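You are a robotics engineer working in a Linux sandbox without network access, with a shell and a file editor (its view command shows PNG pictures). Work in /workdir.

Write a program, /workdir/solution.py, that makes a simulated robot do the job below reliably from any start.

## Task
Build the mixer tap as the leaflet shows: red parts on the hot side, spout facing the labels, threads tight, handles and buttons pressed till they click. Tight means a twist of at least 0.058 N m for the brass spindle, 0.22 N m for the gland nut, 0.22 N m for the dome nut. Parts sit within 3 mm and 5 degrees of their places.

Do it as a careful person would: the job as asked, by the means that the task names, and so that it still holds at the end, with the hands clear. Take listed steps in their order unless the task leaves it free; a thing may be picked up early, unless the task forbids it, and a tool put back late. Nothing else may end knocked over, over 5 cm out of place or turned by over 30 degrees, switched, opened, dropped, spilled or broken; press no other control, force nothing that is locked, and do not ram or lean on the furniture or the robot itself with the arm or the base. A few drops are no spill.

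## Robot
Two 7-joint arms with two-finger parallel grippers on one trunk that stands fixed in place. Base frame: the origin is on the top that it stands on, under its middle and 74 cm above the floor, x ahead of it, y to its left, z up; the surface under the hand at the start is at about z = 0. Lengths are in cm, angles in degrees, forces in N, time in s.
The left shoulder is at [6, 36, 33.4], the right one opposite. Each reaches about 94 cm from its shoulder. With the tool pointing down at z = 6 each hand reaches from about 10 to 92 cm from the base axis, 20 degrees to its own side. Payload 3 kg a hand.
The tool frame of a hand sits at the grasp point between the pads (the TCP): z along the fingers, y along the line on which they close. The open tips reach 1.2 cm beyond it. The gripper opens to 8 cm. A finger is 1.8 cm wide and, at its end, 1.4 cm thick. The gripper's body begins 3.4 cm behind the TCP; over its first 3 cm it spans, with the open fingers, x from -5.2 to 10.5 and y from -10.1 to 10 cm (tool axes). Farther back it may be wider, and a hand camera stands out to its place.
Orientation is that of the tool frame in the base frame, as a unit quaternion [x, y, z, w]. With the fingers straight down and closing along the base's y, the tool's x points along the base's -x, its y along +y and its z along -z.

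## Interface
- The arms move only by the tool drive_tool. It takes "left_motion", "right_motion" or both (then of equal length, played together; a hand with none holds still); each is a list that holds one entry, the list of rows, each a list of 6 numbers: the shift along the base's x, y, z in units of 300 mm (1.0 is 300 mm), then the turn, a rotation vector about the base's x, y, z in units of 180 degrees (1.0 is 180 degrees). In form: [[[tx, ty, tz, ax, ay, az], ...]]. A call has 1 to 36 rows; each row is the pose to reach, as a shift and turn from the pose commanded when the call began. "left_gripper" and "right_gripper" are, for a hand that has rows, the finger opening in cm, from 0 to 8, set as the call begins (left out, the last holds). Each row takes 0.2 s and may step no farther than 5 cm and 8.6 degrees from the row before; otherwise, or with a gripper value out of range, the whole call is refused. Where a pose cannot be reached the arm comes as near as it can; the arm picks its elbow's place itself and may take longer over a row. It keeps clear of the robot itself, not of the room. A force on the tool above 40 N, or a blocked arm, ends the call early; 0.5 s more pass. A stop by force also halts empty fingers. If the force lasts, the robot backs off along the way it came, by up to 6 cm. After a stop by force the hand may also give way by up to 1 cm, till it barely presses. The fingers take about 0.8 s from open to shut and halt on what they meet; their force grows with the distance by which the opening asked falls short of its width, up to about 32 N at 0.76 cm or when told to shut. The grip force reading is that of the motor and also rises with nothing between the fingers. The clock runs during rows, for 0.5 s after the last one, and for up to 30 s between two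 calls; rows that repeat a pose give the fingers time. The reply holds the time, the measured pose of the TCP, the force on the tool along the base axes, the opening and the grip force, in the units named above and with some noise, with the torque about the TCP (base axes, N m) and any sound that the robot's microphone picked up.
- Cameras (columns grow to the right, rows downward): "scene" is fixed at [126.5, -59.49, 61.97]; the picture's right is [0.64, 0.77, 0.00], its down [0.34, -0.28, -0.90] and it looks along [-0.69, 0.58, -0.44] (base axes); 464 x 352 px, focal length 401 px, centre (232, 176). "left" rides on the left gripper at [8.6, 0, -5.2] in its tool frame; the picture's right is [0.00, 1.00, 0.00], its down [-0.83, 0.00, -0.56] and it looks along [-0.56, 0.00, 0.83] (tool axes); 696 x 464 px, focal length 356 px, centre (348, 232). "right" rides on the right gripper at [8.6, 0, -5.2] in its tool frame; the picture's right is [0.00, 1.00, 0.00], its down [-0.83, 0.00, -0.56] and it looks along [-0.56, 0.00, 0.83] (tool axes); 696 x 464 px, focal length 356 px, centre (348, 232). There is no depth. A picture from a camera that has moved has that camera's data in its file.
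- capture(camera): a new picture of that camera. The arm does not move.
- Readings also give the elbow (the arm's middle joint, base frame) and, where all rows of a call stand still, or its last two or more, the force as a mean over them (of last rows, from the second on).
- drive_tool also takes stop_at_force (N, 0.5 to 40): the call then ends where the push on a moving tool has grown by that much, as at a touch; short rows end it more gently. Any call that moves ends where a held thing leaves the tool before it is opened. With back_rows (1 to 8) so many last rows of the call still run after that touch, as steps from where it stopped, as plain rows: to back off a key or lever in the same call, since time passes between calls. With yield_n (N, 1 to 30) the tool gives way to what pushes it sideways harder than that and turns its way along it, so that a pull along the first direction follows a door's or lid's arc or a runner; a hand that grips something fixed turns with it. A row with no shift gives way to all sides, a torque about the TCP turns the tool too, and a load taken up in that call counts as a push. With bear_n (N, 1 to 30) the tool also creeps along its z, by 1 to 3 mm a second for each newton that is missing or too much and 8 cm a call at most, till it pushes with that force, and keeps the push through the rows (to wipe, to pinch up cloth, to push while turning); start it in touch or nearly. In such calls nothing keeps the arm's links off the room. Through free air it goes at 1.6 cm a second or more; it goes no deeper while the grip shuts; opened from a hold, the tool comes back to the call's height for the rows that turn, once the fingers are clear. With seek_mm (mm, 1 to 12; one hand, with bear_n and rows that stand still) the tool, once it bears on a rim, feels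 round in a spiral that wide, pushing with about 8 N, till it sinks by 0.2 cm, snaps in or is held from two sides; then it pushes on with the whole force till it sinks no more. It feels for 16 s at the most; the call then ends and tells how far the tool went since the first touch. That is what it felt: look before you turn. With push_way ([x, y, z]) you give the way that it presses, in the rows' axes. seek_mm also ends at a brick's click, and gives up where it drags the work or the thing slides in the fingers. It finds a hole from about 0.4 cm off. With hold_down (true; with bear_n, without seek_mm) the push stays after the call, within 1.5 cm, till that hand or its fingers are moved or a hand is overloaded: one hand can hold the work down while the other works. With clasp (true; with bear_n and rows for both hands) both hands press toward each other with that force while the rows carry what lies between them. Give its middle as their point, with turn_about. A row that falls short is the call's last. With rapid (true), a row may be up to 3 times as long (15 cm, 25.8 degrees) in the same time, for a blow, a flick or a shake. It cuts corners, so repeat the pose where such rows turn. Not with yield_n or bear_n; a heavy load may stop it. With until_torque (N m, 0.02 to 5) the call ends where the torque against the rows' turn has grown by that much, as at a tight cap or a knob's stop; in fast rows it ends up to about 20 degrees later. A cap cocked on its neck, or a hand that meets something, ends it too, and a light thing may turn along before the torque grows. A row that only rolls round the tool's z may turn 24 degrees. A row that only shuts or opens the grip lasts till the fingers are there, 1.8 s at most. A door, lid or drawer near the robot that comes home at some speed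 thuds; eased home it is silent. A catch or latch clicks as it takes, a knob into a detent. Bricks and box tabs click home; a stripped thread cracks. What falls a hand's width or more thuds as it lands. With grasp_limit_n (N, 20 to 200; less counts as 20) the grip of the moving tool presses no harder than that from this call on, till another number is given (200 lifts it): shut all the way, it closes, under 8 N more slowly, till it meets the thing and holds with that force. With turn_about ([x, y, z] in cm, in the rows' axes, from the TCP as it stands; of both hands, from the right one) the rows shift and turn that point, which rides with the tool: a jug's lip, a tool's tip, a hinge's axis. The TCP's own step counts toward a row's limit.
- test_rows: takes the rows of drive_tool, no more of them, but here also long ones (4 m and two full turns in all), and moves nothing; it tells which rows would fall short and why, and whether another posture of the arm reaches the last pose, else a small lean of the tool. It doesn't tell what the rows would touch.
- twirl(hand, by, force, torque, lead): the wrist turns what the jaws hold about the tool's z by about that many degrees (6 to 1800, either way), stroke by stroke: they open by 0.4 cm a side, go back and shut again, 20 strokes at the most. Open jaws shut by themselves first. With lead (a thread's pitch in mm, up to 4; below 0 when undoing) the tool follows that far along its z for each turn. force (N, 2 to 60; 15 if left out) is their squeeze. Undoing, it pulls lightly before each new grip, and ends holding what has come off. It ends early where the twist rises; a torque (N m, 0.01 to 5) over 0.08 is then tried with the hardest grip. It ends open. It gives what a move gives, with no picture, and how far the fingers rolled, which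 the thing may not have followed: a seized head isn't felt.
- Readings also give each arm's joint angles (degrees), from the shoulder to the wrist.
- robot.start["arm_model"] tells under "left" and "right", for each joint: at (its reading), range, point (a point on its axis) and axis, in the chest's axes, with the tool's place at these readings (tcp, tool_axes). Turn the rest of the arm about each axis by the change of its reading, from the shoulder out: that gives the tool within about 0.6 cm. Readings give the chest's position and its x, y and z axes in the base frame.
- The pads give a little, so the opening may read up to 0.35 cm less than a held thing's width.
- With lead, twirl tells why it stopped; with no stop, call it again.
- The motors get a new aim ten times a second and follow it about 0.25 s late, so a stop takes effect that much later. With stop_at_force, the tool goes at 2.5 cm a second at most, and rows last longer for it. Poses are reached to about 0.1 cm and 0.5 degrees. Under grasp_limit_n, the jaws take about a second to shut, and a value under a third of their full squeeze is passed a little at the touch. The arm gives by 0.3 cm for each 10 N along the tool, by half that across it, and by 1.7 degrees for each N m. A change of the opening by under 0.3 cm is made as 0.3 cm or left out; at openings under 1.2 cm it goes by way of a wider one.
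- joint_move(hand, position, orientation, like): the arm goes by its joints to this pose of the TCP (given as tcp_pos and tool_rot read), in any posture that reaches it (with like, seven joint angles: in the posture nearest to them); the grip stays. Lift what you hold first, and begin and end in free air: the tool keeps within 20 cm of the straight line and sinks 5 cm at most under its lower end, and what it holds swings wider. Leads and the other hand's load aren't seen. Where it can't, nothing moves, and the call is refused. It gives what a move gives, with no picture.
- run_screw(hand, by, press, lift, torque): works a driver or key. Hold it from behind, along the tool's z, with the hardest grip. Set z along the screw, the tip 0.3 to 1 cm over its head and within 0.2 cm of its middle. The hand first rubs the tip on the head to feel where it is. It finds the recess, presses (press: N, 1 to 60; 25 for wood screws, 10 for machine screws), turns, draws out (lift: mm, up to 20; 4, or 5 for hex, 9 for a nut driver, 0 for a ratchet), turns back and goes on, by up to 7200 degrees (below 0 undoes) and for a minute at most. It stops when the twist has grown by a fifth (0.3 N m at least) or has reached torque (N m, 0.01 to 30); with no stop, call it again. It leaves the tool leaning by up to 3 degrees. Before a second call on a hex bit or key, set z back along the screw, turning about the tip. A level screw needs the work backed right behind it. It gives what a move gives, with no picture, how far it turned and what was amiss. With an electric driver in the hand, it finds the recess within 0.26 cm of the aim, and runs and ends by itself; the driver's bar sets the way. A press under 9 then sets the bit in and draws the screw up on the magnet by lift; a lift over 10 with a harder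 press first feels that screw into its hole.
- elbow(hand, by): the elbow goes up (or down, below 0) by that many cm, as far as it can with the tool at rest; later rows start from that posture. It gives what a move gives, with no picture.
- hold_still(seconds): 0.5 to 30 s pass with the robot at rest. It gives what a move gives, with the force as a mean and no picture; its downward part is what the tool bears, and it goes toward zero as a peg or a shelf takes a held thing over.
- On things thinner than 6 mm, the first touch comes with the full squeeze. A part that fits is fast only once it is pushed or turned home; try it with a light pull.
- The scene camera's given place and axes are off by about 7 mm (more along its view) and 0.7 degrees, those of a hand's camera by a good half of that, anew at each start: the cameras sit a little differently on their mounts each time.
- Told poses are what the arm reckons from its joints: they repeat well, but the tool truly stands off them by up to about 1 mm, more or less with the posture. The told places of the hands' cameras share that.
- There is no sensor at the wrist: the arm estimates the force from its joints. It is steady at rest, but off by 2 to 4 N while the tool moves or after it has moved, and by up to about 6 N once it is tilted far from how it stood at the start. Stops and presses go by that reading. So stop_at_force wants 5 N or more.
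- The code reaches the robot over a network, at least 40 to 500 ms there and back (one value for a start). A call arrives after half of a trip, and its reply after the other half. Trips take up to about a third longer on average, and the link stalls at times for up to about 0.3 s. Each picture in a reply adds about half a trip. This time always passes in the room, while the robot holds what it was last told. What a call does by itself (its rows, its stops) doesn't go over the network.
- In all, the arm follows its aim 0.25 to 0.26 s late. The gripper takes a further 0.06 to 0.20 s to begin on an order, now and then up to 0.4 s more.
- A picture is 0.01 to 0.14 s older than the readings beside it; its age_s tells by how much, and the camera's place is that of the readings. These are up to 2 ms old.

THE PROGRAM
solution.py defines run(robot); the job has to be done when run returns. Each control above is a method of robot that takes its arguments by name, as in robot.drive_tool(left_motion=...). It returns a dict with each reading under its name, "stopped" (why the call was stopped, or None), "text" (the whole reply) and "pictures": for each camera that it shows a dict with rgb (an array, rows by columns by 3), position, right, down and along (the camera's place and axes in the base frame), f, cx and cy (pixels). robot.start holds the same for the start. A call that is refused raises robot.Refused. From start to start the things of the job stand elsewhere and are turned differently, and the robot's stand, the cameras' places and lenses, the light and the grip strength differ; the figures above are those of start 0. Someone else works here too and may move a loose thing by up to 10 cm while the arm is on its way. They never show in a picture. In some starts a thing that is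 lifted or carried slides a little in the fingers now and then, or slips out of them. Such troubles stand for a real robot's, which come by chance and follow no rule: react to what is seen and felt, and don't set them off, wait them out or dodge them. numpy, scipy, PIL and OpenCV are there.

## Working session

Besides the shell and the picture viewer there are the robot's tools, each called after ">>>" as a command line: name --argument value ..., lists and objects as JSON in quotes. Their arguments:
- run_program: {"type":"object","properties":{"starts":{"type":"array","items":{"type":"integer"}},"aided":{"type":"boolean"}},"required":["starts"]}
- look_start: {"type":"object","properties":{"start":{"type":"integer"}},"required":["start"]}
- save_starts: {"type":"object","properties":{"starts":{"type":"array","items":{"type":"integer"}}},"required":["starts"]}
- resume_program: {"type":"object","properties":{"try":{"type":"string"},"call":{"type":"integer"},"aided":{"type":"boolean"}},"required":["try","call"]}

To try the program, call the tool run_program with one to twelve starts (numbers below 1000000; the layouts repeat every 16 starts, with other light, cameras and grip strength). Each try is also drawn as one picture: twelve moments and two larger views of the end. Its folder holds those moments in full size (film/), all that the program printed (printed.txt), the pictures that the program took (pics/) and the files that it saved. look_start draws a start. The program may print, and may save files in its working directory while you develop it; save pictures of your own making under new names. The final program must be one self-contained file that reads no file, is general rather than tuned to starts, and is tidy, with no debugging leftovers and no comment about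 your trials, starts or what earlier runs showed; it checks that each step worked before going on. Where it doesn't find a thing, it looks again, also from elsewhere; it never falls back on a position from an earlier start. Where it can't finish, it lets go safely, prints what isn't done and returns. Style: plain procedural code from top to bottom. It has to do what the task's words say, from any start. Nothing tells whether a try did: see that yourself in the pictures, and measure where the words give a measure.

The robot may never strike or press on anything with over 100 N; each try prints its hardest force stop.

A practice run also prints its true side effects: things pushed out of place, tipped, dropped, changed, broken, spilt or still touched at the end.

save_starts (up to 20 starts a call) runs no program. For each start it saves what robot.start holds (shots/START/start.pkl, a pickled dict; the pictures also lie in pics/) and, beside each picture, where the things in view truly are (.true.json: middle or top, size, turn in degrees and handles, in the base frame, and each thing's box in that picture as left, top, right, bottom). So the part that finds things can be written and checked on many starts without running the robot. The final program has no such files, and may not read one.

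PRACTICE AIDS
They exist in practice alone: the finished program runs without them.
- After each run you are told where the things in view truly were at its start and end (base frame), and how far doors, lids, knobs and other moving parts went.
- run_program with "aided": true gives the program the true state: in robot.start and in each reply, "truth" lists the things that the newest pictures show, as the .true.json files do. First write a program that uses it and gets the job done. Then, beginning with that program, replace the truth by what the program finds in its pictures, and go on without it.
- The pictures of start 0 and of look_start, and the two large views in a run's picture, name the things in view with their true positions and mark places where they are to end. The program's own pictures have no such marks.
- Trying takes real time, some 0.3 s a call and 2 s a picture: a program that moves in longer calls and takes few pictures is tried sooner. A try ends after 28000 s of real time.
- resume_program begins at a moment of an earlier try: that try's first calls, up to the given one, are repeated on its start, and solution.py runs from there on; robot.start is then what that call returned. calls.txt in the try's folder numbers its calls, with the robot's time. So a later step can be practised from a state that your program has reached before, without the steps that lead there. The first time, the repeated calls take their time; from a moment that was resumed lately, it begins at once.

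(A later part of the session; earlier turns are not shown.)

>>> run_program --starts '[49,50,51,52,53,54,55,56,57,58,60,61]' --aided true

```text
start 49: the program ran to its end; ended at 1328 s after 654 calls; force stops 2, the hardest at 56 N; side effects: none; picture: runs/023_start49/film.png
truly, at the start (base frame, cm): red jumper valve middle [70.3, 5.9, 2.5], turned 110.0 degrees; brass washer middle [67.0, -28.5, 2.2], turned 90.0 degrees; cone packing middle [59.5, -35.0, 2.3], turned 90.0 degrees; black jumper valve middle [70.9, -25.2, 2.5], turned -85.0 degrees; brass washer middle [67.0, 26.5, 2.2], turned 90.0 degrees; cone packing middle [59.5, 33.0, 2.3], turned 90.0 degrees; spout seal middle [67.0, -35.0, 2.2], turned 90.0 degrees; swivel spout middle [69.1, -5.9, 2.9], turned 3.0 degrees; brass spindle middle [40.9, -35.7, 1.7], turned 24.0 degrees; gland nut middle [54.5, -30.4, 2.0], turned 84.0 degrees; fluted handle middle [47.2, -37.7, 2.6], turned -100.0 degrees; red index button middle [63.9, 13.4, 1.7], turned -96.0 degrees; brass spindle middle [42.6, 17.2, 1.7], turned -174.0 degrees; gland nut middle [48.8, 24.7, 2.0], turned 10.0 degrees; fluted handle middle [35.3, 29.0, 1.7], turned 38.0 degrees; blue index button middle [48.7, -28.4, 1.7], turned -151.0 degrees
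truly, at the end (base frame, cm): brass washer middle [66.9, -28.5, 2.2], turned 90.0 degrees; cone packing middle [59.4, -35.0, 2.3], turned 90.0 degrees; brass washer middle [58.0, 24.2, 1.0], turned 116.0 degrees; cone packing middle [59.5, 33.0, 2.3], turned 90.0 degrees; spout seal middle [66.9, -35.0, 2.2], turned 97.0 degrees; swivel spout middle [56.8, -0.9, 7.8], turned 90.0 degrees; brass spindle middle [52.4, 8.9, 7.9], turned -17.0 degrees; gland nut middle [54.4, -30.4, 2.0], turned 84.0 degrees; fluted handle middle [47.1, -37.7, 2.6], turned -100.0 degrees; red index button middle [63.8, 13.4, 1.7], turned -96.0 degrees; brass spindle middle [50.4, 9.2, 9.1], turned 84.0 degrees; gland nut middle [48.8, 24.7, 2.0], turned 10.0 degrees; fluted handle middle [35.3, 29.0, 1.7], turned 38.0 degrees; blue index button middle [48.6, -28.4, 1.7], turned -151.0 degrees; dome nut middle [69.8, 36.1, 1.9], turned -57.0 degrees; yellow t-shirt middle [35.0, 63.1, 0.2], its own corners (two of the hem, then the upper outer ends) [[18.3, 40.0, 0.2], [51.6, 40.0, 0.2], [60.2, 74.6, 0.3], [9.7, 74.6, 0.3]], the middle of its top edge [35.0, 83.4, 0.2], 100% lying open
t118 #67 TROUBLE the red valve is not at its site
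t212 #148 TROUBLE no red valve is to be seen
GAVE UP ('red valve', 'hot') no red valve is to be seen
t414 #202 TROUBLE the spindle is not at its site
t488 #242 TROUBLE the spindle does not go in
t535 #265 TROUBLE the right hand did not get to its place
t642 #316 TROUBLE the washer is not on its seat
t675 #335 TROUBLE the jaws missed the washer
t693 #346 TROUBLE the jaws missed the washer
t710 #357 TROUBLE the washer sits badly in the jaws
t732 #371 TROUBLE the jaws missed the washer
t748 #382 TROUBLE the jaws missed the washer
t766 #393 TROUBLE the jaws missed the washer
t783 #404 TROUBLE the jaws missed the washer
GAVE UP ('washer', 'cold') the jaws missed the washer
t822 #428 TROUBLE the seal is not at its site
t908 #471 TROUBLE the seal is not at its site
t1034 #529 TROUBLE the spout slipped in the fingers
t1129 #571 TROUBLE the spout is not at its site
t1294 #652 TROUBLE no spout is to be seen
GAVE UP ('spout', 'post') no spout is to be seen
end t1328 calls 654 cpu 1294 real 3729 fitted 3

start 50: the program ran to its end; ended at 1259 s after 582 calls; force stops 0; side effects: none; picture: runs/023_start50/film.png
truly, at the start (base frame, cm): red jumper valve middle [40.6, 15.4, 2.5], turned -17.0 degrees; brass washer middle [67.0, -33.5, 2.2], turned 90.0 degrees; cone packing middle [59.5, -40.0, 2.3], turned 90.0 degrees; black jumper valve middle [58.4, -35.6, 2.5], turned 86.0 degrees; brass washer middle [67.0, 21.5, 2.2], turned 90.0 degrees; cone packing middle [59.5, 28.0, 2.3], turned 90.0 degrees; spout seal middle [67.0, -40.0, 2.2], turned 90.0 degrees; swivel spout middle [60.7, -13.9, 2.9], turned -167.0 degrees; brass spindle middle [53.1, -38.1, 1.7], turned -156.0 degrees; gland nut middle [49.0, -29.3, 2.0], turned -33.0 degrees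; fluted handle middle [42.3, -38.0, 2.6], turned -135.0 degrees; brass spindle middle [59.1, 7.6, 1.7], turned -113.0 degrees; gland nut middle [53.8, 12.9, 2.0], turned 98.0 degrees; fluted handle middle [42.0, 24.2, 2.6], turned 125.0 degrees; blue index button middle [56.6, -27.7, 1.7], turned -166.0 degrees; dome nut middle [50.0, 25.6, 1.9], turned 62.0 degrees
truly, at the end (base frame, cm): brass washer middle [58.4, -24.6, 1.0], turned 115.0 degrees; black jumper valve middle [51.8, -1.7, 6.5], turned 85.0 degrees; cone packing middle [59.5, 28.0, 2.3], turned 90.0 degrees; spout seal middle [58.3, -22.0, 1.3], turned 110.0 degrees; swivel spout middle [63.5, -30.6, 2.9], turned 0.0 degrees; gland nut middle [53.2, -31.4, 2.0], turned 109.0 degrees; fluted handle middle [50.5, -16.2, 11.6], turned -136.0 degrees; red index button middle [50.4, -16.1, 13.6], turned -76.0 degrees; brass spindle middle [59.1, 7.6, 1.7], turned -113.0 degrees; gland nut middle [50.5, -16.2, 8.1], turned 164.0 degrees; fluted handle middle [42.0, 24.2, 2.6], turned 125.0 degrees; blue index button middle [56.6, -27.7, 1.7], turned -166.0 degrees; dome nut middle [50.0, 25.6, 1.9], turned 62.0 degrees; yellow t-shirt middle [35.0, 58.1, 0.2], its own corners (two of the hem, then the upper outer ends) [[18.3, 35.0, 0.2], [51.6, 35.0, 0.2], [60.2, 69.6, 0.3], [9.7, 69.6, 0.3]], the middle of its top edge [35.0, 78.4, 0.2], 100% lying open
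t112 #60 TROUBLE the red valve slipped in the fingers
t203 #117 TROUBLE the black valve is not at its site
t319 #198 TROUBLE no black valve is to be seen
GAVE UP ('black valve', 'cold') no black valve is to be seen
t504 #244 TROUBLE the washer slipped in the fingers
t610 #301 TROUBLE the gland nut is not at its site
t799 #356 TROUBLE the seal is not at its site
t899 #404 TROUBLE the jaws missed the seal
t928 #417 TROUBLE the jaws missed the seal
t957 #430 TROUBLE the jaws missed the seal
t986 #443 TROUBLE the jaws missed the seal
t1014 #456 TROUBLE the jaws missed the seal
t1043 #469 TROUBLE the jaws missed the seal
t1072 #482 TROUBLE the jaws missed the seal
GAVE UP ('seal', 'post') the jaws missed the seal
t1135 #518 TROUBLE the red button slipped in the fingers
end t1258 calls 582 cpu 158 real 2168 fitted 7

start 51: the program ran to its end; ended at 3185 s after 1679 calls; force stops 6, the hardest at 86 N; side effects: none; picture: runs/023_start51/film.png
truly, at the start (base frame, cm): red jumper valve middle [42.7, 17.4, 2.5], turned -104.0 degrees; brass washer middle [67.0, -33.5, 2.2], turned 90.0 degrees; cone packing middle [59.5, -40.0, 2.3], turned 90.0 degrees; black jumper valve middle [52.2, -32.8, 2.5], turned 167.0 degrees; brass washer middle [67.0, 21.5, 2.2], turned 90.0 degrees; cone packing middle [59.5, 28.0, 2.3], turned 90.0 degrees; spout seal middle [67.0, -40.0, 2.2], turned 90.0 degrees; swivel spout middle [68.4, -19.4, 2.5], turned 73.0 degrees; brass spindle middle [40.4, -33.7, 1.7], turned 26.0 degrees; gland nut middle [49.0, -28.0, 2.0], turned -2.0 degrees; fluted handle middle [53.6, -38.6, 2.6], turned -114.0 degrees; red index button middle [51.5, 21.0, 1.7], turned -92.0 degrees; brass spindle middle [49.8, 13.0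, 1.7], turned 140.0 degrees; gland nut middle [64.9, 5.7, 2.0], turned 102.0 degrees; fluted handle middle [40.4, 1.9, 2.6], turned -46.0 degrees; blue index button middle [46.9, -35.3, 1.7], turned -134.0 degrees
truly, at the end (base frame, cm): cone packing middle [50.2, -13.1, 5.3], turned -53.0 degrees; brass washer middle [50.5, 4.2, 8.0], turned 73.0 degrees; spout seal middle [50.5, -5.9, 6.0], turned 168.0 degrees; swivel spout middle [56.9, -5.9, 8.4], turned 91.0 degrees; brass spindle middle [50.4, 4.2, 9.1], turned -151.0 degrees; gland nut middle [50.5, -16.1, 8.1], turned -41.0 degrees; fluted handle middle [53.6, -38.6, 2.6], turned -114.0 degrees; red index button middle [51.5, 21.0, 1.7], turned -92.0 degrees; brass spindle middle [50.5, -16.1, 9.1], turned -47.0 degrees; gland nut middle [64.9, 5.7, 2.0], turned 102.0 degrees; fluted handle middle [45.5, 26.0, 2.6], turned 0.0 degrees; blue index button middle [46.9, -35.3, 1.7], turned -134.0 degrees; dome nut middle [50.4, -6.0, 10.9], turned 36.0 degrees; mixer body middle [50.4, -6.0, 5.9], turned 90.0 degrees; tap board middle [55.5, -6.0, 1.6], turned 90.0 degrees; tap leaflet middle [21.9, 2.6, 13.3], turned 84.0 degrees
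t118 #60 TROUBLE the red valve slipped in the fingers
t299 #163 TROUBLE the spindle slipped in the fingers
t725 #299 TROUBLE the washer slipped in the fingers
t764 #328 TROUBLE the jaws missed the washer
t782 #339 TROUBLE the jaws missed the washer
t852 #380 TROUBLE the packing is not at its site
t929 #428 TROUBLE the right hand did not get to its place
t1040 #503 TROUBLE the right hand did not get to its place
t1268 #639 TROUBLE the right hand did not get to its place
t1582 #842 TROUBLE the right hand did not get to its place
t2007 #1120 TROUBLE no packing could be taken up
t2025 #1126 TROUBLE the right hand did not get to its place
t2625 #1515 TROUBLE no packing could be taken up
t2643 #1521 TROUBLE the right hand did not get to its place
GAVE UP ('packing', 'cold') the right hand did not get to its place
t3160 #1654 TROUBLE the left hand did not get to its place
t3164 #1657 TROUBLE the left hand did not get to its place
t3165 #1658 TROUBLE the left hand did not get to its place
t3166 #1659 TROUBLE the left hand did not get to its place
t3167 #1660 TROUBLE the left hand did not get to its place
t3168 #1661 TROUBLE the left hand did not get to its place
t3169 #1662 TROUBLE the left hand did not get to its place
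t3170 #1663 TROUBLE the left hand did not get to its place
GAVE UP () the left hand did not get to its place
t3171 #1664 TROUBLE the left hand did not get to its place
t3172 #1665 TROUBLE the left hand did not get to its place
t3173 #1666 TROUBLE the left hand did not get to its place
t3174 #1667 TROUBLE the left hand did not get to its place
t3175 #1668 TROUBLE the left hand did not get to its place
t3176 #1669 TROUBLE the left hand did not get to its place
t3177 #1670 TROUBLE the left hand did not get to its place
t3178 #1671 TROUBLE the left hand did not get to its place
GAVE UP ('handle', 'hot') the left hand did not get to its place
GAVE UP () the left hand did not get to its place
end t3185 calls 1679 cpu 683 real 5340 fitted 10

start 52: the program ran to its end; ended at 1696 s after 731 calls; force stops 0; side effects: none; picture: runs/023_start52/film.png
truly, at the start (base frame, cm): red jumper valve middle [45.2, 8.8, 2.5], turned -135.0 degrees; brass washer middle [67.0, -38.5, 2.2], turned 90.0 degrees; cone packing middle [59.5, -45.0, 2.3], turned 90.0 degrees; black jumper valve middle [63.1, -39.8, 2.5], turned -85.0 degrees; brass washer middle [67.0, 16.5, 2.2], turned 90.0 degrees; cone packing middle [59.5, 23.0, 2.3], turned 90.0 degrees; spout seal middle [67.0, -45.0, 2.2], turned 90.0 degrees; swivel spout middle [69.4, -21.6, 2.4], turned -120.0 degrees; brass spindle middle [72.0, -36.4, 1.3], turned 91.0 degrees; gland nut middle [63.8, -32.0, 2.0], turned -30.0 degrees; fluted handle middle [53.6, -42.9, 2.6], turned -96.0 degrees; red index button middle [40.6, 5.8, 1.7], turned -154.0 degrees; brass spindle middle [62.6, 7.4, 1.7], turned 115.0 degrees; gland nut middle [69.8, 1.0, 2.0], turned -10.0 degrees; fluted handle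 middle [47.1, 24.4, 2.6], turned 46.0 degrees; blue index button middle [44.5, -48.9, 1.7], turned 120.0 degrees
truly, at the end (base frame, cm): cone packing middle [51.7, -31.0, 1.3], turned 90.0 degrees; black jumper valve middle [56.9, -21.9, 1.6], turned -42.0 degrees; spout seal middle [50.5, -11.0, 5.9], turned -173.0 degrees; swivel spout middle [56.9, -10.9, 8.4], turned 91.0 degrees; brass spindle middle [54.5, -1.5, 3.5], turned -147.0 degrees; gland nut middle [50.5, -21.1, 8.1], turned -39.0 degrees; fluted handle middle [52.4, -34.0, 2.6], turned -97.0 degrees; red index button middle [50.5, -21.1, 13.5], turned 11.0 degrees; gland nut middle [69.8, 1.0, 2.0], turned -10.0 degrees; fluted handle middle [50.5, -21.1, 11.6], turned 47.0 degrees; blue index button middle [44.5, -48.9, 1.7], turned 120.0 degrees; dome nut middle [50.5, -11.0, 10.9], turned -176.0 degrees; yellow t-shirt middle [35.0, 53.1, 0.2], its own corners (two of the hem, then the upper outer ends) [[18.3, 30.0, 0.2], [51.6, 30.0, 0.2], [60.2, 64.6, 0.3], [9.7, 64.6, 0.3]], the middle of its top edge [35.0, 73.4, 0.2], 100% lying open
t104 #60 TROUBLE the red valve slipped in the fingers
t202 #119 TROUBLE the black valve slipped in the fingers
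t300 #198 TROUBLE no black valve is to be seen
GAVE UP ('black valve', 'cold') no black valve is to be seen
t349 #220 TROUBLE the spindle slipped in the fingers
t562 #291 TROUBLE the packing is not at its site
t790 #364 TROUBLE the seal is not at its site
t876 #406 TROUBLE the seal is not at its site
t1006 #480 TROUBLE the spout is not on its seat
t1597 #668 TROUBLE the handle slipped in the fingers
end t1696 calls 731 cpu 360 real 3727 fitted 10

start 53: the program ran to its end; ended at 1155 s after 575 calls; force stops 1, the hardest at 40 N; side effects: none; picture: runs/023_start53/film.png
truly, at the start (base frame, cm): red jumper valve middle [46.2, 15.0, 2.5], turned -55.0 degrees; brass washer middle [67.0, -33.5, 2.2], turned 90.0 degrees; cone packing middle [59.5, -40.0, 2.3], turned 90.0 degrees; black jumper valve middle [52.2, -29.5, 2.5], turned 135.0 degrees; brass washer middle [67.0, 21.5, 2.2], turned 90.0 degrees; cone packing middle [59.5, 28.0, 2.3], turned 90.0 degrees; spout seal middle [67.0, -40.0, 2.2], turned 90.0 degrees; swivel spout middle [69.3, -9.5, 2.5], turned 60.0 degrees; brass spindle middle [42.0, -30.5, 1.7], turned -154.0 degrees; gland nut middle [57.8, -31.6, 2.0], turned 57.0 degrees; fluted handle middle [42.0, -43.6, 2.6], turned 138.0 degrees; red index button middle [60.7, 21.5, 1.7], turned 175.0 degrees; brass spindle middle [70.9, 20.3, 1.7], turned 161.0 degrees; gland nut middle [53.5, 21.1, 2.0], turned -54.0 degrees; fluted handle middle [45.2, 28.1, 2.6], turned 153.0 degrees; blue index button middle [53.3, -42.6, 1.7], turned -7.0 degrees
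truly, at the end (base frame, cm): cone packing middle [57.5, -34.7, 1.3], turned -85.0 degrees; black jumper valve middle [61.2, -9.2, 1.6], turned -83.0 degrees; spout seal middle [49.2, -33.1, 1.2], turned 129.0 degrees; swivel spout middle [69.3, -9.5, 2.5], turned 60.0 degrees; gland nut middle [50.5, -16.2, 8.1], turned 43.0 degrees; fluted handle middle [50.5, -16.2, 11.6], turned 137.0 degrees; red index button middle [50.5, -16.2, 13.5], turned 173.0 degrees; brass spindle middle [70.9, 20.3, 1.7], turned 161.0 degrees; gland nut middle [53.5, 21.1, 2.0], turned -54.0 degrees; fluted handle middle [45.2, 28.1, 2.6], turned 153.0 degrees; blue index button middle [53.3, -42.6, 1.7], turned -7.0 degrees; dome nut middle [64.7, 31.9, 1.9], turned 66.0 degrees; yellow t-shirt middle [35.0, 58.1, 0.2], its own corners (two of the hem, then the upper outer ends) [[18.3, 35.0, 0.2], [51.6, 35.0, 0.2], [60.2, 69.6, 0.3], [9.8, 69.6, 0.3]], the middle of its top edge [35.0, 78.4, 0.2], 100% lying open; tap leaflet middle [27.2, -15.4, 13.3], turned 89.0 degrees
t146 #80 TROUBLE the black valve slipped in the fingers
t250 #159 TROUBLE no black valve is to be seen
GAVE UP ('black valve', 'cold') no black valve is to be seen
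t498 #241 TROUBLE the packing slipped in the fingers
t716 #307 TROUBLE the seal is not at its site
t788 #348 TROUBLE the seal is not at its site
t856 #390 TROUBLE the seal is not at its site
t993 #473 TROUBLE the jaws missed the seal
t1010 #484 TROUBLE the jaws missed the seal
t1026 #495 TROUBLE the jaws missed the seal
t1043 #506 TROUBLE the jaws missed the seal
t1060 #517 TROUBLE the jaws missed the seal
GAVE UP ('seal', 'post') the jaws missed the seal
end t1155 calls 575 cpu 165 real 2126 fitted 7

start 54: the program ran to its end; ended at 2226 s after 796 calls; force stops 1, the hardest at 40 N; side effects: none; picture: runs/023_start54/film.png
truly, at the start (base frame, cm): red jumper valve middle [52.0, 13.1, 2.5], turned 168.0 degrees; brass washer middle [67.0, -33.5, 2.2], turned 90.0 degrees; cone packing middle [59.5, -40.0, 2.3], turned 90.0 degrees; black jumper valve middle [67.0, -27.0, 2.5], turned 90.0 degrees; brass washer middle [67.0, 21.5, 2.2], turned 90.0 degrees; cone packing middle [59.5, 28.0, 2.3], turned 90.0 degrees; spout seal middle [67.0, -40.0, 2.2], turned 90.0 degrees; swivel spout middle [72.0, -11.0, 2.5], turned 29.0 degrees; brass spindle middle [47.8, -28.1, 1.7], turned 64.0 degrees; gland nut middle [61.5, -33.0, 2.0], turned 76.0 degrees; fluted handle middle [48.6, -37.1, 2.6], turned -80.0 degrees; brass spindle middle [71.8, 18.0, 1.4], turned 110.0 degrees; gland nut middle [50.6, 20.8, 2.0], turned 97.0 degrees; fluted handle middle [46.3, 28.2, 2.6], turned 5.0 degrees; blue index button middle [47.2, -43.0, 1.7], turned 130.0 degrees; dome nut middle [72.3, 9.3, 1.6], turned 125.0 degrees
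truly, at the end (base frame, cm): spout seal middle [50.5, -5.9, 5.9], turned 171.0 degrees; swivel spout middle [56.9, -5.8, 8.4], turned 91.0 degrees; gland nut middle [50.5, -16.1, 8.1], turned 64.0 degrees; fluted handle middle [50.5, 4.2, 11.6], turned 11.0 degrees; red index button middle [50.5, -16.1, 13.4], turned -124.0 degrees; gland nut middle [50.5, 4.2, 8.1], turned 89.0 degrees; fluted handle middle [50.5, -16.1, 11.5], turned -1.0 degrees; blue index button middle [50.5, 4.2, 13.5], turned -115.0 degrees; dome nut middle [50.5, -6.0, 10.9], turned 77.0 degrees; yellow t-shirt middle [35.0, 58.1, 0.2], its own corners (two of the hem, then the upper outer ends) [[18.3, 35.0, 0.2], [51.6, 35.0, 0.2], [60.2, 69.6, 0.3], [9.7, 69.6, 0.3]], the middle of its top edge [35.0, 78.4, 0.2], 100% lying open
t232 #108 TROUBLE the spindle slipped in the fingers
t1142 #375 TROUBLE the spout slipped in the fingers
t1273 #440 TROUBLE the left hand did not get to its place
t1399 #479 TROUBLE the dome nut does not go in
t1888 #621 TROUBLE the handle is not at its site
t2121 #740 TROUBLE the blue button slipped in the fingers
end t2226 calls 796 cpu 203 real 4695 fitted 17

start 55: the program ran to its end; ended at 1812 s after 957 calls; force stops 3, the hardest at 40 N; side effects: none; picture: runs/023_start55/film.png
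truly, at the start (base frame, cm): brass washer middle [67.0, -33.5, 2.2], turned 90.0 degrees; cone packing middle [59.5, -40.0, 2.3], turned 90.0 degrees; black jumper valve middle [71.4, -27.7, 2.5], turned 154.0 degrees; brass washer middle [67.0, 21.5, 2.2], turned 90.0 degrees; cone packing middle [59.5, 28.0, 2.3], turned 90.0 degrees; spout seal middle [67.0, -40.0, 2.2], turned 90.0 degrees; swivel spout middle [67.3, -10.6, 2.4], turned -110.0 degrees; brass spindle middle [40.8, -33.5, 1.7], turned -82.0 degrees; gland nut middle [60.7, -30.0, 2.0], turned 34.0 degrees; fluted handle middle [49.5, -35.2, 2.6], turned 5.0 degrees; red index button middle [64.5, 10.1, 1.7], turned 93.0 degrees; gland nut middle [70.2, 9.0, 2.0], turned 125.0 degrees; fluted handle middle [42.6, 28.3, 2.6], turned 34.0 degrees; blue index button middle [45.2, -42.7, 1.7], turned 157.0 degrees; dome nut middle [54.5, 23.5, 1.9], turned 153.0 degrees; mixer body middle [50.5, -6.0, 5.9], turned 90.0 degrees
truly, at the end (base frame, cm): cone packing middle [58.9, -37.0, 1.8], turned -128.0 degrees; spout seal middle [58.1, -32.0, 1.2], turned 103.0 degrees; swivel spout middle [67.3, -10.6, 2.4], turned -110.0 degrees; gland nut middle [50.4, -16.2, 8.1], turned 18.0 degrees; fluted handle middle [49.5, -35.2, 2.6], turned 4.0 degrees; red index button middle [50.4, -16.2, 13.6], turned 37.0 degrees; brass spindle middle [50.5, 4.1, 9.1], turned -46.0 degrees; gland nut middle [70.2, 9.0, 2.0], turned 125.0 degrees; fluted handle middle [50.4, -16.2, 11.6], turned 33.0 degrees; blue index button middle [45.2, -42.7, 1.7], turned 157.0 degrees; dome nut middle [54.5, 23.5, 1.9], turned 153.0 degrees; yellow t-shirt middle [35.0, 58.1, 0.2], its own corners (two of the hem,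 then the upper outer ends) [[18.3, 35.0, 0.2], [51.6, 35.0, 0.2], [60.2, 69.6, 0.3], [9.8, 69.6, 0.3]], the middle of its top edge [35.0, 78.4, 0.2], 100% lying open
t143 #80 TROUBLE the black valve slipped in the fingers
t561 #223 TROUBLE the washer slipped in the fingers
t663 #293 TROUBLE the washer sits badly in the jaws
t712 #331 TROUBLE the jaws missed the washer
t729 #342 TROUBLE the jaws missed the washer
t746 #353 TROUBLE the washer sits badly in the jaws
t820 #411 TROUBLE the washer sits badly in the jaws
t869 #448 TROUBLE the jaws missed the washer
t884 #459 TROUBLE the washer sits badly in the jaws
t1011 #545 TROUBLE the packing slipped in the fingers
t1170 #646 TROUBLE no packing is to be seen
GAVE UP ('packing', 'cold') no packing is to be seen
t1385 #705 TROUBLE the seal is not at its site
t1460 #747 TROUBLE the seal is not at its site
t1531 #792 TROUBLE the jaws missed the seal
t1548 #803 TROUBLE the jaws missed the seal
t1564 #814 TROUBLE the jaws missed the seal
t1580 #825 TROUBLE the jaws missed the seal
t1597 #836 TROUBLE the jaws missed the seal
t1614 #847 TROUBLE the jaws missed the seal
GAVE UP ('seal', 'post') the jaws missed the seal
t1634 #860 TROUBLE the handle slipped in the fingers
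t1692 #894 TROUBLE the red button slipped in the fingers
end t1812 calls 957 cpu 278 real 3282 fitted 10

start 56: the program ran to its end; ended at 1589 s after 699 calls; force stops 0; side effects: none; picture: runs/023_start56/film.png
truly, at the start (base frame, cm): red jumper valve middle [50.0, 13.3, 2.5], turned -79.0 degrees; brass washer middle [67.0, -33.5, 2.2], turned 90.0 degrees; cone packing middle [59.5, -40.0, 2.3], turned 90.0 degrees; black jumper valve middle [70.3, -27.9, 2.5], turned 142.0 degrees; brass washer middle [67.0, 21.5, 2.2], turned 90.0 degrees; cone packing middle [59.5, 28.0, 2.3], turned 90.0 degrees; spout seal middle [67.0, -40.0, 2.2], turned 90.0 degrees; swivel spout middle [67.0, -6.5, 3.1], turned -180.0 degrees; brass spindle middle [40.4, -28.1, 1.6], turned -95.0 degrees; gland nut middle [51.7, -31.7, 2.0], turned 69.0 degrees; fluted handle middle [42.1, -41.5, 2.6], turned 153.0 degrees; red index button middle [57.1, 12.7, 1.7], turned -130.0 degrees; brass spindle middle [61.0, 14.1, 1.7], turned -6.0 degrees; gland nut middle [67.0, 12.8, 2.0], turned -35.0 degrees; fluted handle middle [37.9, 27.1, 2.1], turned -93.0 degrees; blue index button middle [53.7, -37.1, 1.7], turned -166.0 degrees
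truly, at the end (base frame, cm): brass washer middle [50.5, 4.2, 8.0], turned 93.0 degrees; spout seal middle [50.5, -5.9, 6.0], turned 160.0 degrees; swivel spout middle [52.4, -12.1, 8.3], turned 18.0 degrees; brass spindle middle [50.5, 4.2, 9.1], turned -158.0 degrees; gland nut middle [50.4, -16.1, 8.1], turned 88.0 degrees; fluted handle middle [42.1, -41.5, 2.6], turned 153.0 degrees; brass spindle middle [50.4, -16.1, 9.1], turned -52.0 degrees; gland nut middle [67.0, 12.8, 2.0], turned -35.0 degrees; fluted handle middle [37.9, 27.1, 2.1], turned -92.0 degrees; blue index button middle [53.7, -37.1, 1.7], turned -166.0 degrees; dome nut middle [50.5, -5.9, 11.0], turned -156.0 degrees; mixer body middle [50.5, -5.9, 5.9], turned 90.0 degrees; tap board middle [55.5, -6.0, 1.6], turned 90.0 degrees; tap leaflet middle [24.1, 4.2, 13.3], turned 91.0 degrees
t170 #97 TROUBLE the spindle slipped in the fingers
t666 #277 TROUBLE the packing is not at its site
t736 #318 TROUBLE the packing slipped in the fingers
t801 #358 TROUBLE the packing slipped in the fingers
t828 #373 TROUBLE the packing sits badly in the jaws
t851 #387 TROUBLE the packing sits badly in the jaws
t873 #401 TROUBLE the packing sits badly in the jaws
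t895 #415 TROUBLE the packing sits badly in the jaws
GAVE UP ('packing', 'cold') the packing sits badly in the jaws
t1156 #510 TROUBLE the dome nut slipped in the fingers
t1221 #561 TROUBLE the fingers met something beside the red button
t1240 #571 TROUBLE the fingers met something beside the red button
t1266 #584 TROUBLE the red button slipped in the fingers
t1283 #593 TROUBLE the fingers met something beside the dome nut
t1300 #602 TROUBLE the fingers met something beside the dome nut
t1385 #634 TROUBLE the dome nut does not go in
t1567 #674 TROUBLE the left hand did not get to its place
t1570 #677 TROUBLE the left hand did not get to its place
t1570 #678 TROUBLE the left hand did not get to its place
t1571 #679 TROUBLE the left hand did not get to its place
t1572 #680 TROUBLE the left hand did not get to its place
t1573 #681 TROUBLE the left hand did not get to its place
t1574 #682 TROUBLE the left hand did not get to its place
t1574 #683 TROUBLE the left hand did not get to its place
GAVE UP () the left hand did not get to its place
t1575 #684 TROUBLE the left hand did not get to its place
t1576 #685 TROUBLE the left hand did not get to its place
t1577 #686 TROUBLE the left hand did not get to its place
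t1578 #687 TROUBLE the left hand did not get to its place
t1579 #688 TROUBLE the left hand did not get to its place
t1580 #689 TROUBLE the left hand did not get to its place
t1581 #690 TROUBLE the left hand did not get to its place
t1582 #691 TROUBLE the left hand did not get to its place
GAVE UP ('handle', 'hot') the left hand did not get to its place
GAVE UP () the left hand did not get to its place
end t1589 calls 699 cpu 130 real 3194 fitted 10

start 57: the program ran to its end; ended at 2439 s after 983 calls; force stops 1, the hardest at 40 N; side effects: none; picture: runs/023_start57/film.png
truly, at the start (base frame, cm): brass washer middle [67.0, -33.5, 2.2], turned 90.0 degrees; cone packing middle [59.5, -40.0, 2.3], turned 90.0 degrees; black jumper valve middle [60.3, -34.4, 2.5], turned -121.0 degrees; brass washer middle [67.0, 21.5, 2.2], turned 90.0 degrees; cone packing middle [59.5, 28.0, 2.3], turned 90.0 degrees; spout seal middle [67.0, -40.0, 2.2], turned 90.0 degrees; swivel spout middle [69.0, -12.2, 2.4], turned -132.0 degrees; brass spindle middle [47.8, -42.4, 1.7], turned -145.0 degrees; gland nut middle [40.6, -33.6, 2.0], turned -135.0 degrees; fluted handle middle [48.1, -30.0, 2.6], turned 68.0 degrees; red index button middle [58.4, 8.4, 1.7], turned -101.0 degrees; brass spindle middle [45.2, 20.9, 1.7], turned 41.0 degrees; gland nut middle [69.3, 4.4, 2.0], turned -104.0 degrees; fluted handle middle [41.1, 30.7, 2.6], turned -35.0 degrees; blue index button middle [55.9, -35.3, 1.7], turned 91.0 degrees; dome nut middle [72.6, 15.4, 1.6], turned 6.0 degrees
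truly, at the end (base frame, cm): spout seal middle [50.5, -6.0, 6.0], turned -180.0 degrees; swivel spout middle [61.5, -3.3, 2.3], turned 81.0 degrees; gland nut middle [50.4, -16.2, 8.3], turned -117.0 degrees; fluted handle middle [50.4, -16.2, 11.6], turned 12.0 degrees; red index button middle [58.4, 8.4, 1.7], turned -101.0 degrees; gland nut middle [69.3, 4.4, 2.0], turned -104.0 degrees; fluted handle middle [48.4, 23.1, 2.6], turned -23.0 degrees; blue index button middle [55.9, -35.3, 1.7], turned 91.0 degrees; dome nut middle [72.7, 15.4, 1.5], turned 6.0 degrees; yellow t-shirt middle [35.0, 58.1, 0.2], its own corners (two of the hem, then the upper outer ends) [[18.3, 35.0, 0.2], [51.6, 35.0, 0.2], [60.2, 69.6, 0.3], [9.7, 69.6, 0.3]], the middle of its top edge [35.0, 78.4, 0.2], 100% lying open
t160 #80 TROUBLE the black valve slipped in the fingers
t239 #131 TROUBLE the spindle slipped in the fingers
t405 #165 TROUBLE the spindle is not at its site
t861 #322 TROUBLE the washer is not at its site
t904 #345 TROUBLE the washer is not on its seat
t1274 #565 TROUBLE no washer is to be seen
GAVE UP ('washer', 'cold') no washer is to be seen
t1528 #649 TROUBLE the spout slipped in the fingers
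t1594 #676 TROUBLE the fingers met something beside the spout
t1613 #685 TROUBLE the fingers met something beside the spout
t1632 #694 TROUBLE the fingers met something beside the spout
t1650 #703 TROUBLE the fingers met something beside the spout
t1670 #712 TROUBLE the fingers met something beside the spout
t1688 #721 TROUBLE the fingers met something beside the spout
t1708 #730 TROUBLE the fingers met something beside the spout
GAVE UP ('spout', 'post') the fingers met something beside the spout
t1792 #767 TROUBLE the handle slipped in the fingers
t1861 #807 TROUBLE the handle is not at its site
t1952 #834 TROUBLE the handle does not go in
t2046 #862 TROUBLE the handle does not go in
t2140 #890 TROUBLE the handle does not go in
t2235 #918 TROUBLE the handle does not go in
t2330 #947 TROUBLE the handle does not go in
t2423 #975 TROUBLE the handle does not go in
GAVE UP ('handle', 'hot') the handle does not go in
end t2439 calls 983 cpu 432 real 5710 fitted 8

start 58: the program ran to its end; ended at 2031 s after 831 calls; force stops 5, the hardest at 57 N; side effects: none; picture: runs/023_start58/film.png
truly, at the start (base frame, cm): red jumper valve middle [70.0, 12.7, 2.5], turned -22.0 degrees; brass washer middle [67.0, -33.5, 2.2], turned 90.0 degrees; cone packing middle [59.5, -40.0, 2.3], turned 90.0 degrees; black jumper valve middle [71.1, -37.4, 2.5], turned 81.0 degrees; brass washer middle [67.0, 21.5, 2.2], turned 90.0 degrees; cone packing middle [59.5, 28.0, 2.3], turned 90.0 degrees; spout seal middle [67.0, -40.0, 2.2], turned 90.0 degrees; swivel spout middle [71.0, -12.3, 2.5], turned 37.0 degrees; brass spindle middle [55.5, -34.1, 1.7], turned -144.0 degrees; gland nut middle [53.5, -28.0, 2.0], turned -161.0 degrees; fluted handle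 middle [69.9, -27.4, 2.6], turned 48.0 degrees; red index button middle [63.2, 16.9, 1.7], turned -104.0 degrees; brass spindle middle [53.6, 15.1, 1.7], turned -132.0 degrees; gland nut middle [62.2, 11.6, 2.0], turned -18.0 degrees; fluted handle middle [36.4, 27.1, 1.7], turned 136.0 degrees; blue index button middle [47.3, -43.8, 1.7], turned 80.0 degrees
truly, at the end (base frame, cm): brass washer middle [50.4, 4.1, 8.0], turned 93.0 degrees; cone packing middle [47.6, -35.1, 1.3], turned 36.0 degrees; swivel spout middle [56.9, -6.6, 8.4], turned 85.0 degrees; brass spindle middle [50.5, 4.1, 9.1], turned 126.0 degrees; gland nut middle [50.5, -16.2, 8.1], turned 170.0 degrees; fluted handle middle [50.5, -16.2, 11.6], turned 32.0 degrees; red index button middle [58.0, -2.7, 2.0], turned -76.0 degrees; gland nut middle [62.2, 11.6, 2.0], turned -18.0 degrees; fluted handle middle [36.4, 27.1, 1.7], turned 136.0 degrees; blue index button middle [47.3, -43.8, 1.7], turned 80.0 degrees; dome nut middle [50.5, -6.1, 10.9], turned 135.0 degrees; yellow t-shirt middle [35.0, 58.1, 0.2], its own corners (two of the hem, then the upper outer ends) [[18.3, 35.0, 0.2], [51.6, 35.0, 0.2], [60.2, 69.6, 0.3], [9.7, 69.6, 0.3]], the middle of its top edge [35.0, 78.4, 0.2], 100% lying open; tap leaflet middle [24.3, -14.1, 13.3], turned 93.0 degrees
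t221 #116 TROUBLE the spindle slipped in the fingers
t439 #182 TROUBLE the spindle slipped in the fingers
t798 #325 TROUBLE the packing slipped in the fingers
t865 #363 TROUBLE the packing slipped in the fingers
t895 #378 TROUBLE the packing sits badly in the jaws
t920 #392 TROUBLE the packing sits badly in the jaws
t943 #406 TROUBLE the packing sits badly in the jaws
t968 #420 TROUBLE the packing sits badly in the jaws
t991 #434 TROUBLE the packing sits badly in the jaws
t1015 #448 TROUBLE the packing sits badly in the jaws
GAVE UP ('packing', 'cold') the packing sits badly in the jaws
t1040 #462 TROUBLE the gland nut slipped in the fingers
t1093 #497 TROUBLE the jaws missed the gland nut
t1418 #617 TROUBLE the dome nut is not at its site
t1806 #732 TROUBLE the red button slipped in the fingers
t1861 #759 TROUBLE the right hand did not get to its place
t1882 #768 TROUBLE the right hand did not get to its place
t1906 #779 TROUBLE the fingers met something beside the red button
t1936 #791 TROUBLE the fingers met something beside the red button
t1965 #802 TROUBLE the fingers met something beside the red button
t1988 #813 TROUBLE the fingers met something beside the red button
t2019 #825 TROUBLE the fingers met something beside the red button
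GAVE UP ('red button', 'hot') the fingers met something beside the red button
end t2031 calls 831 cpu 165 real 3643 fitted 12

start 60: the program ran to its end; ended at 1838 s after 772 calls; force stops 3, the hardest at 40 N; side effects: none; picture: runs/023_start60/film.png
truly, at the start (base frame, cm): red jumper valve middle [66.1, 9.1, 2.5], turned 64.0 degrees; brass washer middle [67.0, -33.5, 2.2], turned 90.0 degrees; cone packing middle [59.5, -40.0, 2.3], turned 90.0 degrees; black jumper valve middle [63.2, -31.9, 2.5], turned 108.0 degrees; brass washer middle [67.0, 21.5, 2.2], turned 90.0 degrees; cone packing middle [59.5, 28.0, 2.3], turned 90.0 degrees; spout seal middle [67.0, -40.0, 2.2], turned 90.0 degrees; swivel spout middle [66.6, -6.0, 2.9], turned -130.0 degrees; brass spindle middle [62.9, -43.1, 1.7], turned -90.0 degrees; gland nut middle [65.6, -26.1, 2.0], turned 72.0 degrees; fluted handle middle [48.3, -26.7, 2.6], turned -13.0 degrees; brass spindle middle [40.9, 13.0, 1.7], turned -54.0 degrees; gland nut middle [66.0, 15.9, 2.0], turned 175.0 degrees; fluted handle middle [38.8, 31.8, 2.2], turned -87.0 degrees; blue index button middle [48.2, -42.6, 1.7], turned 114.0 degrees; dome nut middle [72.4, 28.0, 1.6], turned 1.0 degrees
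truly, at the end (base frame, cm): brass washer middle [50.5, -16.1, 8.0], turned 133.0 degrees; spout seal middle [50.5, -6.0, 5.9], turned -173.0 degrees; swivel spout middle [56.9, -6.0, 8.4], turned 90.0 degrees; brass spindle middle [50.5, 4.2, 9.1], turned 95.0 degrees; gland nut middle [65.6, -26.1, 2.0], turned 72.0 degrees; fluted handle middle [48.3, -26.7, 2.6], turned -13.0 degrees; brass spindle middle [50.5, -16.1, 9.1], turned -52.0 degrees; gland nut middle [66.0, 15.9, 2.0], turned 175.0 degrees; fluted handle middle [38.7, 31.7, 2.2], turned -89.0 degrees; blue index button middle [48.2, -42.6, 1.7], turned 114.0 degrees; dome nut middle [50.5, -6.0, 10.9], turned -156.0 degrees; yellow t-shirt middle [35.0, 58.1, 0.2], its own corners (two of the hem, then the upper outer ends) [[18.3, 35.0, 0.2], [51.6, 35.0, 0.2], [60.2, 69.6, 0.3], [9.7, 69.6, 0.3]], the middle of its top edge [35.0, 78.4, 0.2], 100% lying open; tap leaflet middle [23.1, -15.5, 13.3], turned 92.0 degrees
t128 #60 TROUBLE the red valve slipped in the fingers
t217 #109 TROUBLE the black valve slipped in the fingers
t258 #136 TROUBLE the jaws missed the black valve
t354 #192 TROUBLE the spindle slipped in the fingers
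t580 #257 TROUBLE the spindle slipped in the fingers
t872 #358 TROUBLE the washer slipped in the fingers
t918 #387 TROUBLE the jaws missed the washer
t939 #398 TROUBLE the jaws missed the washer
t959 #409 TROUBLE the jaws missed the washer
t979 #420 TROUBLE the washer sits badly in the jaws
t1040 #457 TROUBLE the jaws missed the washer
t1060 #468 TROUBLE the jaws missed the washer
t1081 #479 TROUBLE the jaws missed the washer
GAVE UP ('washer', 'cold') the jaws missed the washer
t1128 #500 TROUBLE the packing slipped in the fingers
t1183 #524 TROUBLE the packing slipped in the fingers
t1215 #539 TROUBLE the packing sits badly in the jaws
t1241 #553 TROUBLE the packing sits badly in the jaws
t1268 #567 TROUBLE the packing sits badly in the jaws
t1294 #581 TROUBLE the packing sits badly in the jaws
t1320 #595 TROUBLE the packing sits badly in the jaws
GAVE UP ('packing', 'hot') the packing sits badly in the jaws
t1433 #650 TROUBLE the spout is not on its seat
t1559 #707 TROUBLE the fingers met something beside the dome nut
t1585 #720 TROUBLE the dome nut slipped in the fingers
end t1838 calls 772 cpu 150 real 3174 fitted 8

start 61: the program ran to its end; ended at 9759 s after 4373 calls; force stops 0; side effects: none; picture: runs/023_start61/film.png
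truly, at the start (base frame, cm): red jumper valve middle [67.0, 6.8, 2.5], turned 147.0 degrees; brass washer middle [67.0, -38.5, 2.2], turned 90.0 degrees; cone packing middle [59.5, -45.0, 2.3], turned 90.0 degrees; black jumper valve middle [54.1, -43.5, 2.5], turned -73.0 degrees; brass washer middle [67.0, 16.5, 2.2], turned 90.0 degrees; cone packing middle [59.5, 23.0, 2.3], turned 90.0 degrees; spout seal middle [67.0, -45.0, 2.2], turned 90.0 degrees; swivel spout middle [69.1, -12.4, 2.7], turned -46.0 degrees; brass spindle middle [42.4, -33.4, 1.7], turned 156.0 degrees; gland nut middle [53.0, -34.6, 2.0], turned -113.0 degrees; fluted handle middle [41.7, -44.6, 2.6], turned 102.0 degrees; red index button middle [71.1, 13.5, 1.7], turned -131.0 degrees; brass spindle middle [43.2, 4.6, 1.7], turned 165.0 degrees; gland nut middle [41.8, -9.1, 2.0], turned -171.0 degrees; fluted handle middle [34.8, 15.9, 1.7], turned -45.0 degrees; blue index button middle [52.9, -52.6, 0.8], turned 92.0 degrees
truly, at the end (base frame, cm): brass washer middle [67.0, -38.5, 2.2], turned 90.0 degrees; spout seal middle [50.6, -11.0, 6.0], turned -159.0 degrees; swivel spout middle [61.7, -16.7, 2.3], turned -65.0 degrees; brass spindle middle [50.5, -0.9, 9.1], turned -37.0 degrees; gland nut middle [53.0, -34.6, 2.0], turned -113.0 degrees; fluted handle middle [41.7, -44.6, 2.6], turned 102.0 degrees; red index button middle [50.5, -21.2, 13.6], turned -129.0 degrees; gland nut middle [50.5, -21.2, 8.1], turned 180.0 degrees; fluted handle middle [50.5, -21.2, 11.6], turned 14.0 degrees; blue index button middle [52.9, -52.6, 0.8], turned 92.0 degrees; dome nut middle [54.7, 24.5, 1.9], turned 59.0 degrees; yellow t-shirt middle [35.0, 53.1, 0.2], its own corners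 (two of the hem, then the upper outer ends) [[18.3, 30.0, 0.2], [51.6, 30.0, 0.2], [60.2, 64.6, 0.3], [9.7, 64.6, 0.3]], the middle of its top edge [35.0, 73.4, 0.2], 100% lying open; tap leaflet middle [24.2, -17.5, 13.3], turned 95.0 degrees
t107 #60 TROUBLE the red valve slipped in the fingers
t195 #110 TROUBLE the black valve slipped in the fingers
t2066 #928 TROUBLE no washer could be taken up
t2519 #1158 TROUBLE no washer could be taken up
t3062 #1427 TROUBLE no washer could be taken up
t3554 #1676 TROUBLE no washer could be taken up
t4076 #1926 TROUBLE no washer could be taken up
t4568 #2156 TROUBLE no washer could be taken up
t5050 #2386 TROUBLE no washer could be taken up
t5575 #2635 TROUBLE no washer could be taken up
GAVE UP ('washer', 'cold') no washer could be taken up
t6091 #2823 TROUBLE the seal is not at its site
t7099 #3256 TROUBLE no spout could be taken up
t8242 #3726 TROUBLE no spout could be taken up
t9268 #4155 TROUBLE no spout could be taken up
t9539 #4255 TROUBLE the spout slipped in the fingers
t9602 #4282 TROUBLE the fingers met something beside the spout
t9619 #4291 TROUBLE the fingers met something beside the spout
t9636 #4300 TROUBLE the fingers met something beside the spout
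t9653 #4309 TROUBLE the fingers met something beside the spout
GAVE UP ('spout', 'post') the fingers met something beside the spout
end t9759 calls 4373 cpu 11128 real 20525 fitted 10
```

```bash
cd /workdir && for r in 49 50 51 52 53 54 55 56 57 58 60 61; do echo "== $r $(grep -h '  DROP' runs/023_start$r/log.txt | sed -E 's/ *DROP #//; s/ \[ */[/; s/\.[0-9]+//g; s/ +/ /g; s/, /,/g; s/ ,/,/g' | tr '\n' ';')"; done; grep -h "^SPOUT\|FAKE" runs/023_start{51,52,54,56,58,60}/log.txt | sed -E 's/\[\(\[//; s/\)\]//' | cut -c1-60 | tr '\n' ';'
```

```text
== 49 528 spout[61,-0,16];
== 50 59 red valve[43,5,15];110 black valve[50,4,15];243 washer[55,-21,15];294 gland nut[50,-16,15];343 seal[56,-18,13];517 red button[46,-7,16 ];
== 51 59 red valve[46,0,15];162 spindle[48,-16,16];298 washer[57,11,14];373 packing[50,-16,14 ];
== 52 59 red valve[49,-14,15];118 black valve[54,-13,15];219 spindle[55,-4,26];284 packing[50,-21,14];352 seal[50,-10,13];667 handle[51,-30,15];
== 53 79 black valve[50,-2,15];240 packing[56,-31,15];
== 54 107 spindle[54,-6,23];252 packing[50,-16,13];374 spout[69,-5,16];615 handle[50,-16,15];739 blue button[48,-29,18];
== 55 79 black valve[58,-7,12];222 washer[59,-26,15];544 packing[58,-36,15 ];657 gland nut[50,-16,15];693 seal[66,-39,13];859 handle[49,-35,15 ];893 red button[53,-10,17 ];
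== 56 269 packing[50,4,14];509 dome nut[59,12,14];
== 57 79 black valve[51,0,16];130 spindle[50,-35,9];648 spout[52,-6,16];766 handle[41,30,16];
== 58 59 red valve[50,-16,12];115 spindle[56,-24,12];181 spindle[57,-2,27];324 packing[58,25,14];611 dome nut[50,-5,14];731 red button[54.,-7,17];
== 60 59 red valve[66,9,12];191 spindle[60,-25,14];256 spindle[57,-2,27];357 washer[56,10,15];492 packing[59,-39,14];719 dome nut[56,19,6];
== 61 59 red valve[57,-9,12];109 black valve[51,-13,15];2811 seal[65,-41,13];4254 spout[59,-9,16];
SPOUT #1600 0.65 56.9, -5.9, 8.2], 91.0;SPOUT #1646 -0.65 56.8, -6.0, 8.4], 89.0;FAKE drag;SPOUT #519 0.36 57.0, -10.9, 8.2], 91.0;SPOUT #568 -0.67 56.9, -11.0, 8.4], 89.0;FAKE drag;SPOUT #580 0.18 56.9, -10.9, 8.4], 90.0;SPOUT #591 3.70 56.9, -10.6, 8.4], 94.0;SPOUT #612 2.75 56.9, -10.6, 8.4], 93.0;SPOUT #624 3.53 56.9, -10.6, 8.4], 94.0;SPOUT #635 0.68 56.9, -10.8, 8.4], 91.0;SPOUT #656 0.50 56.9, -10.8, 8.4], 91.0;SPOUT #422 -1.30 56.9, -6.1, 8.2], 89.0;SPOUT #433 0.16 56.9, -5.9, 8.2], 91.0;SPOUT #526 -0.59 56.8, -5.9, 8.4], 90.0;FAKE drag;SPOUT #538 -0.76 56.8, -5.9, 8.4], 90.0;SPOUT #549 -0.36 56.8, -5.9, 8.4], 90.0;SPOUT #560 0.29 56.8, -5.8, 8.4], 91.0;SPOUT #571 0.58 56.8, -5.8, 8.4], 91.0;SPOUT #582 0.91 56.8, -5.8, 8.4], 91.0;SPOUT #604 0.60 56.8, -5.8, 8.4], 91.0;SPOUT #498 0.50 56.9, -6.0, 8.2], 90.0;SPOUT #666 -74.38 52.2, -12.1, 8.3], 16.0;SPOUT #600 0.80 56.9, -5.9, 8.2], 91.0;SPOUT #697 0.03 56.9, -6.0, 8.4], 90.0;SPOUT #689 -0.43 56.9, -6.0, 8.2], 90.0;SPOUT #699 0.70 56.9, -5.9, 8.2], 91.0;SPOUT #771 -0.54 56.9, -6.0, 8.4], 90.0;
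```

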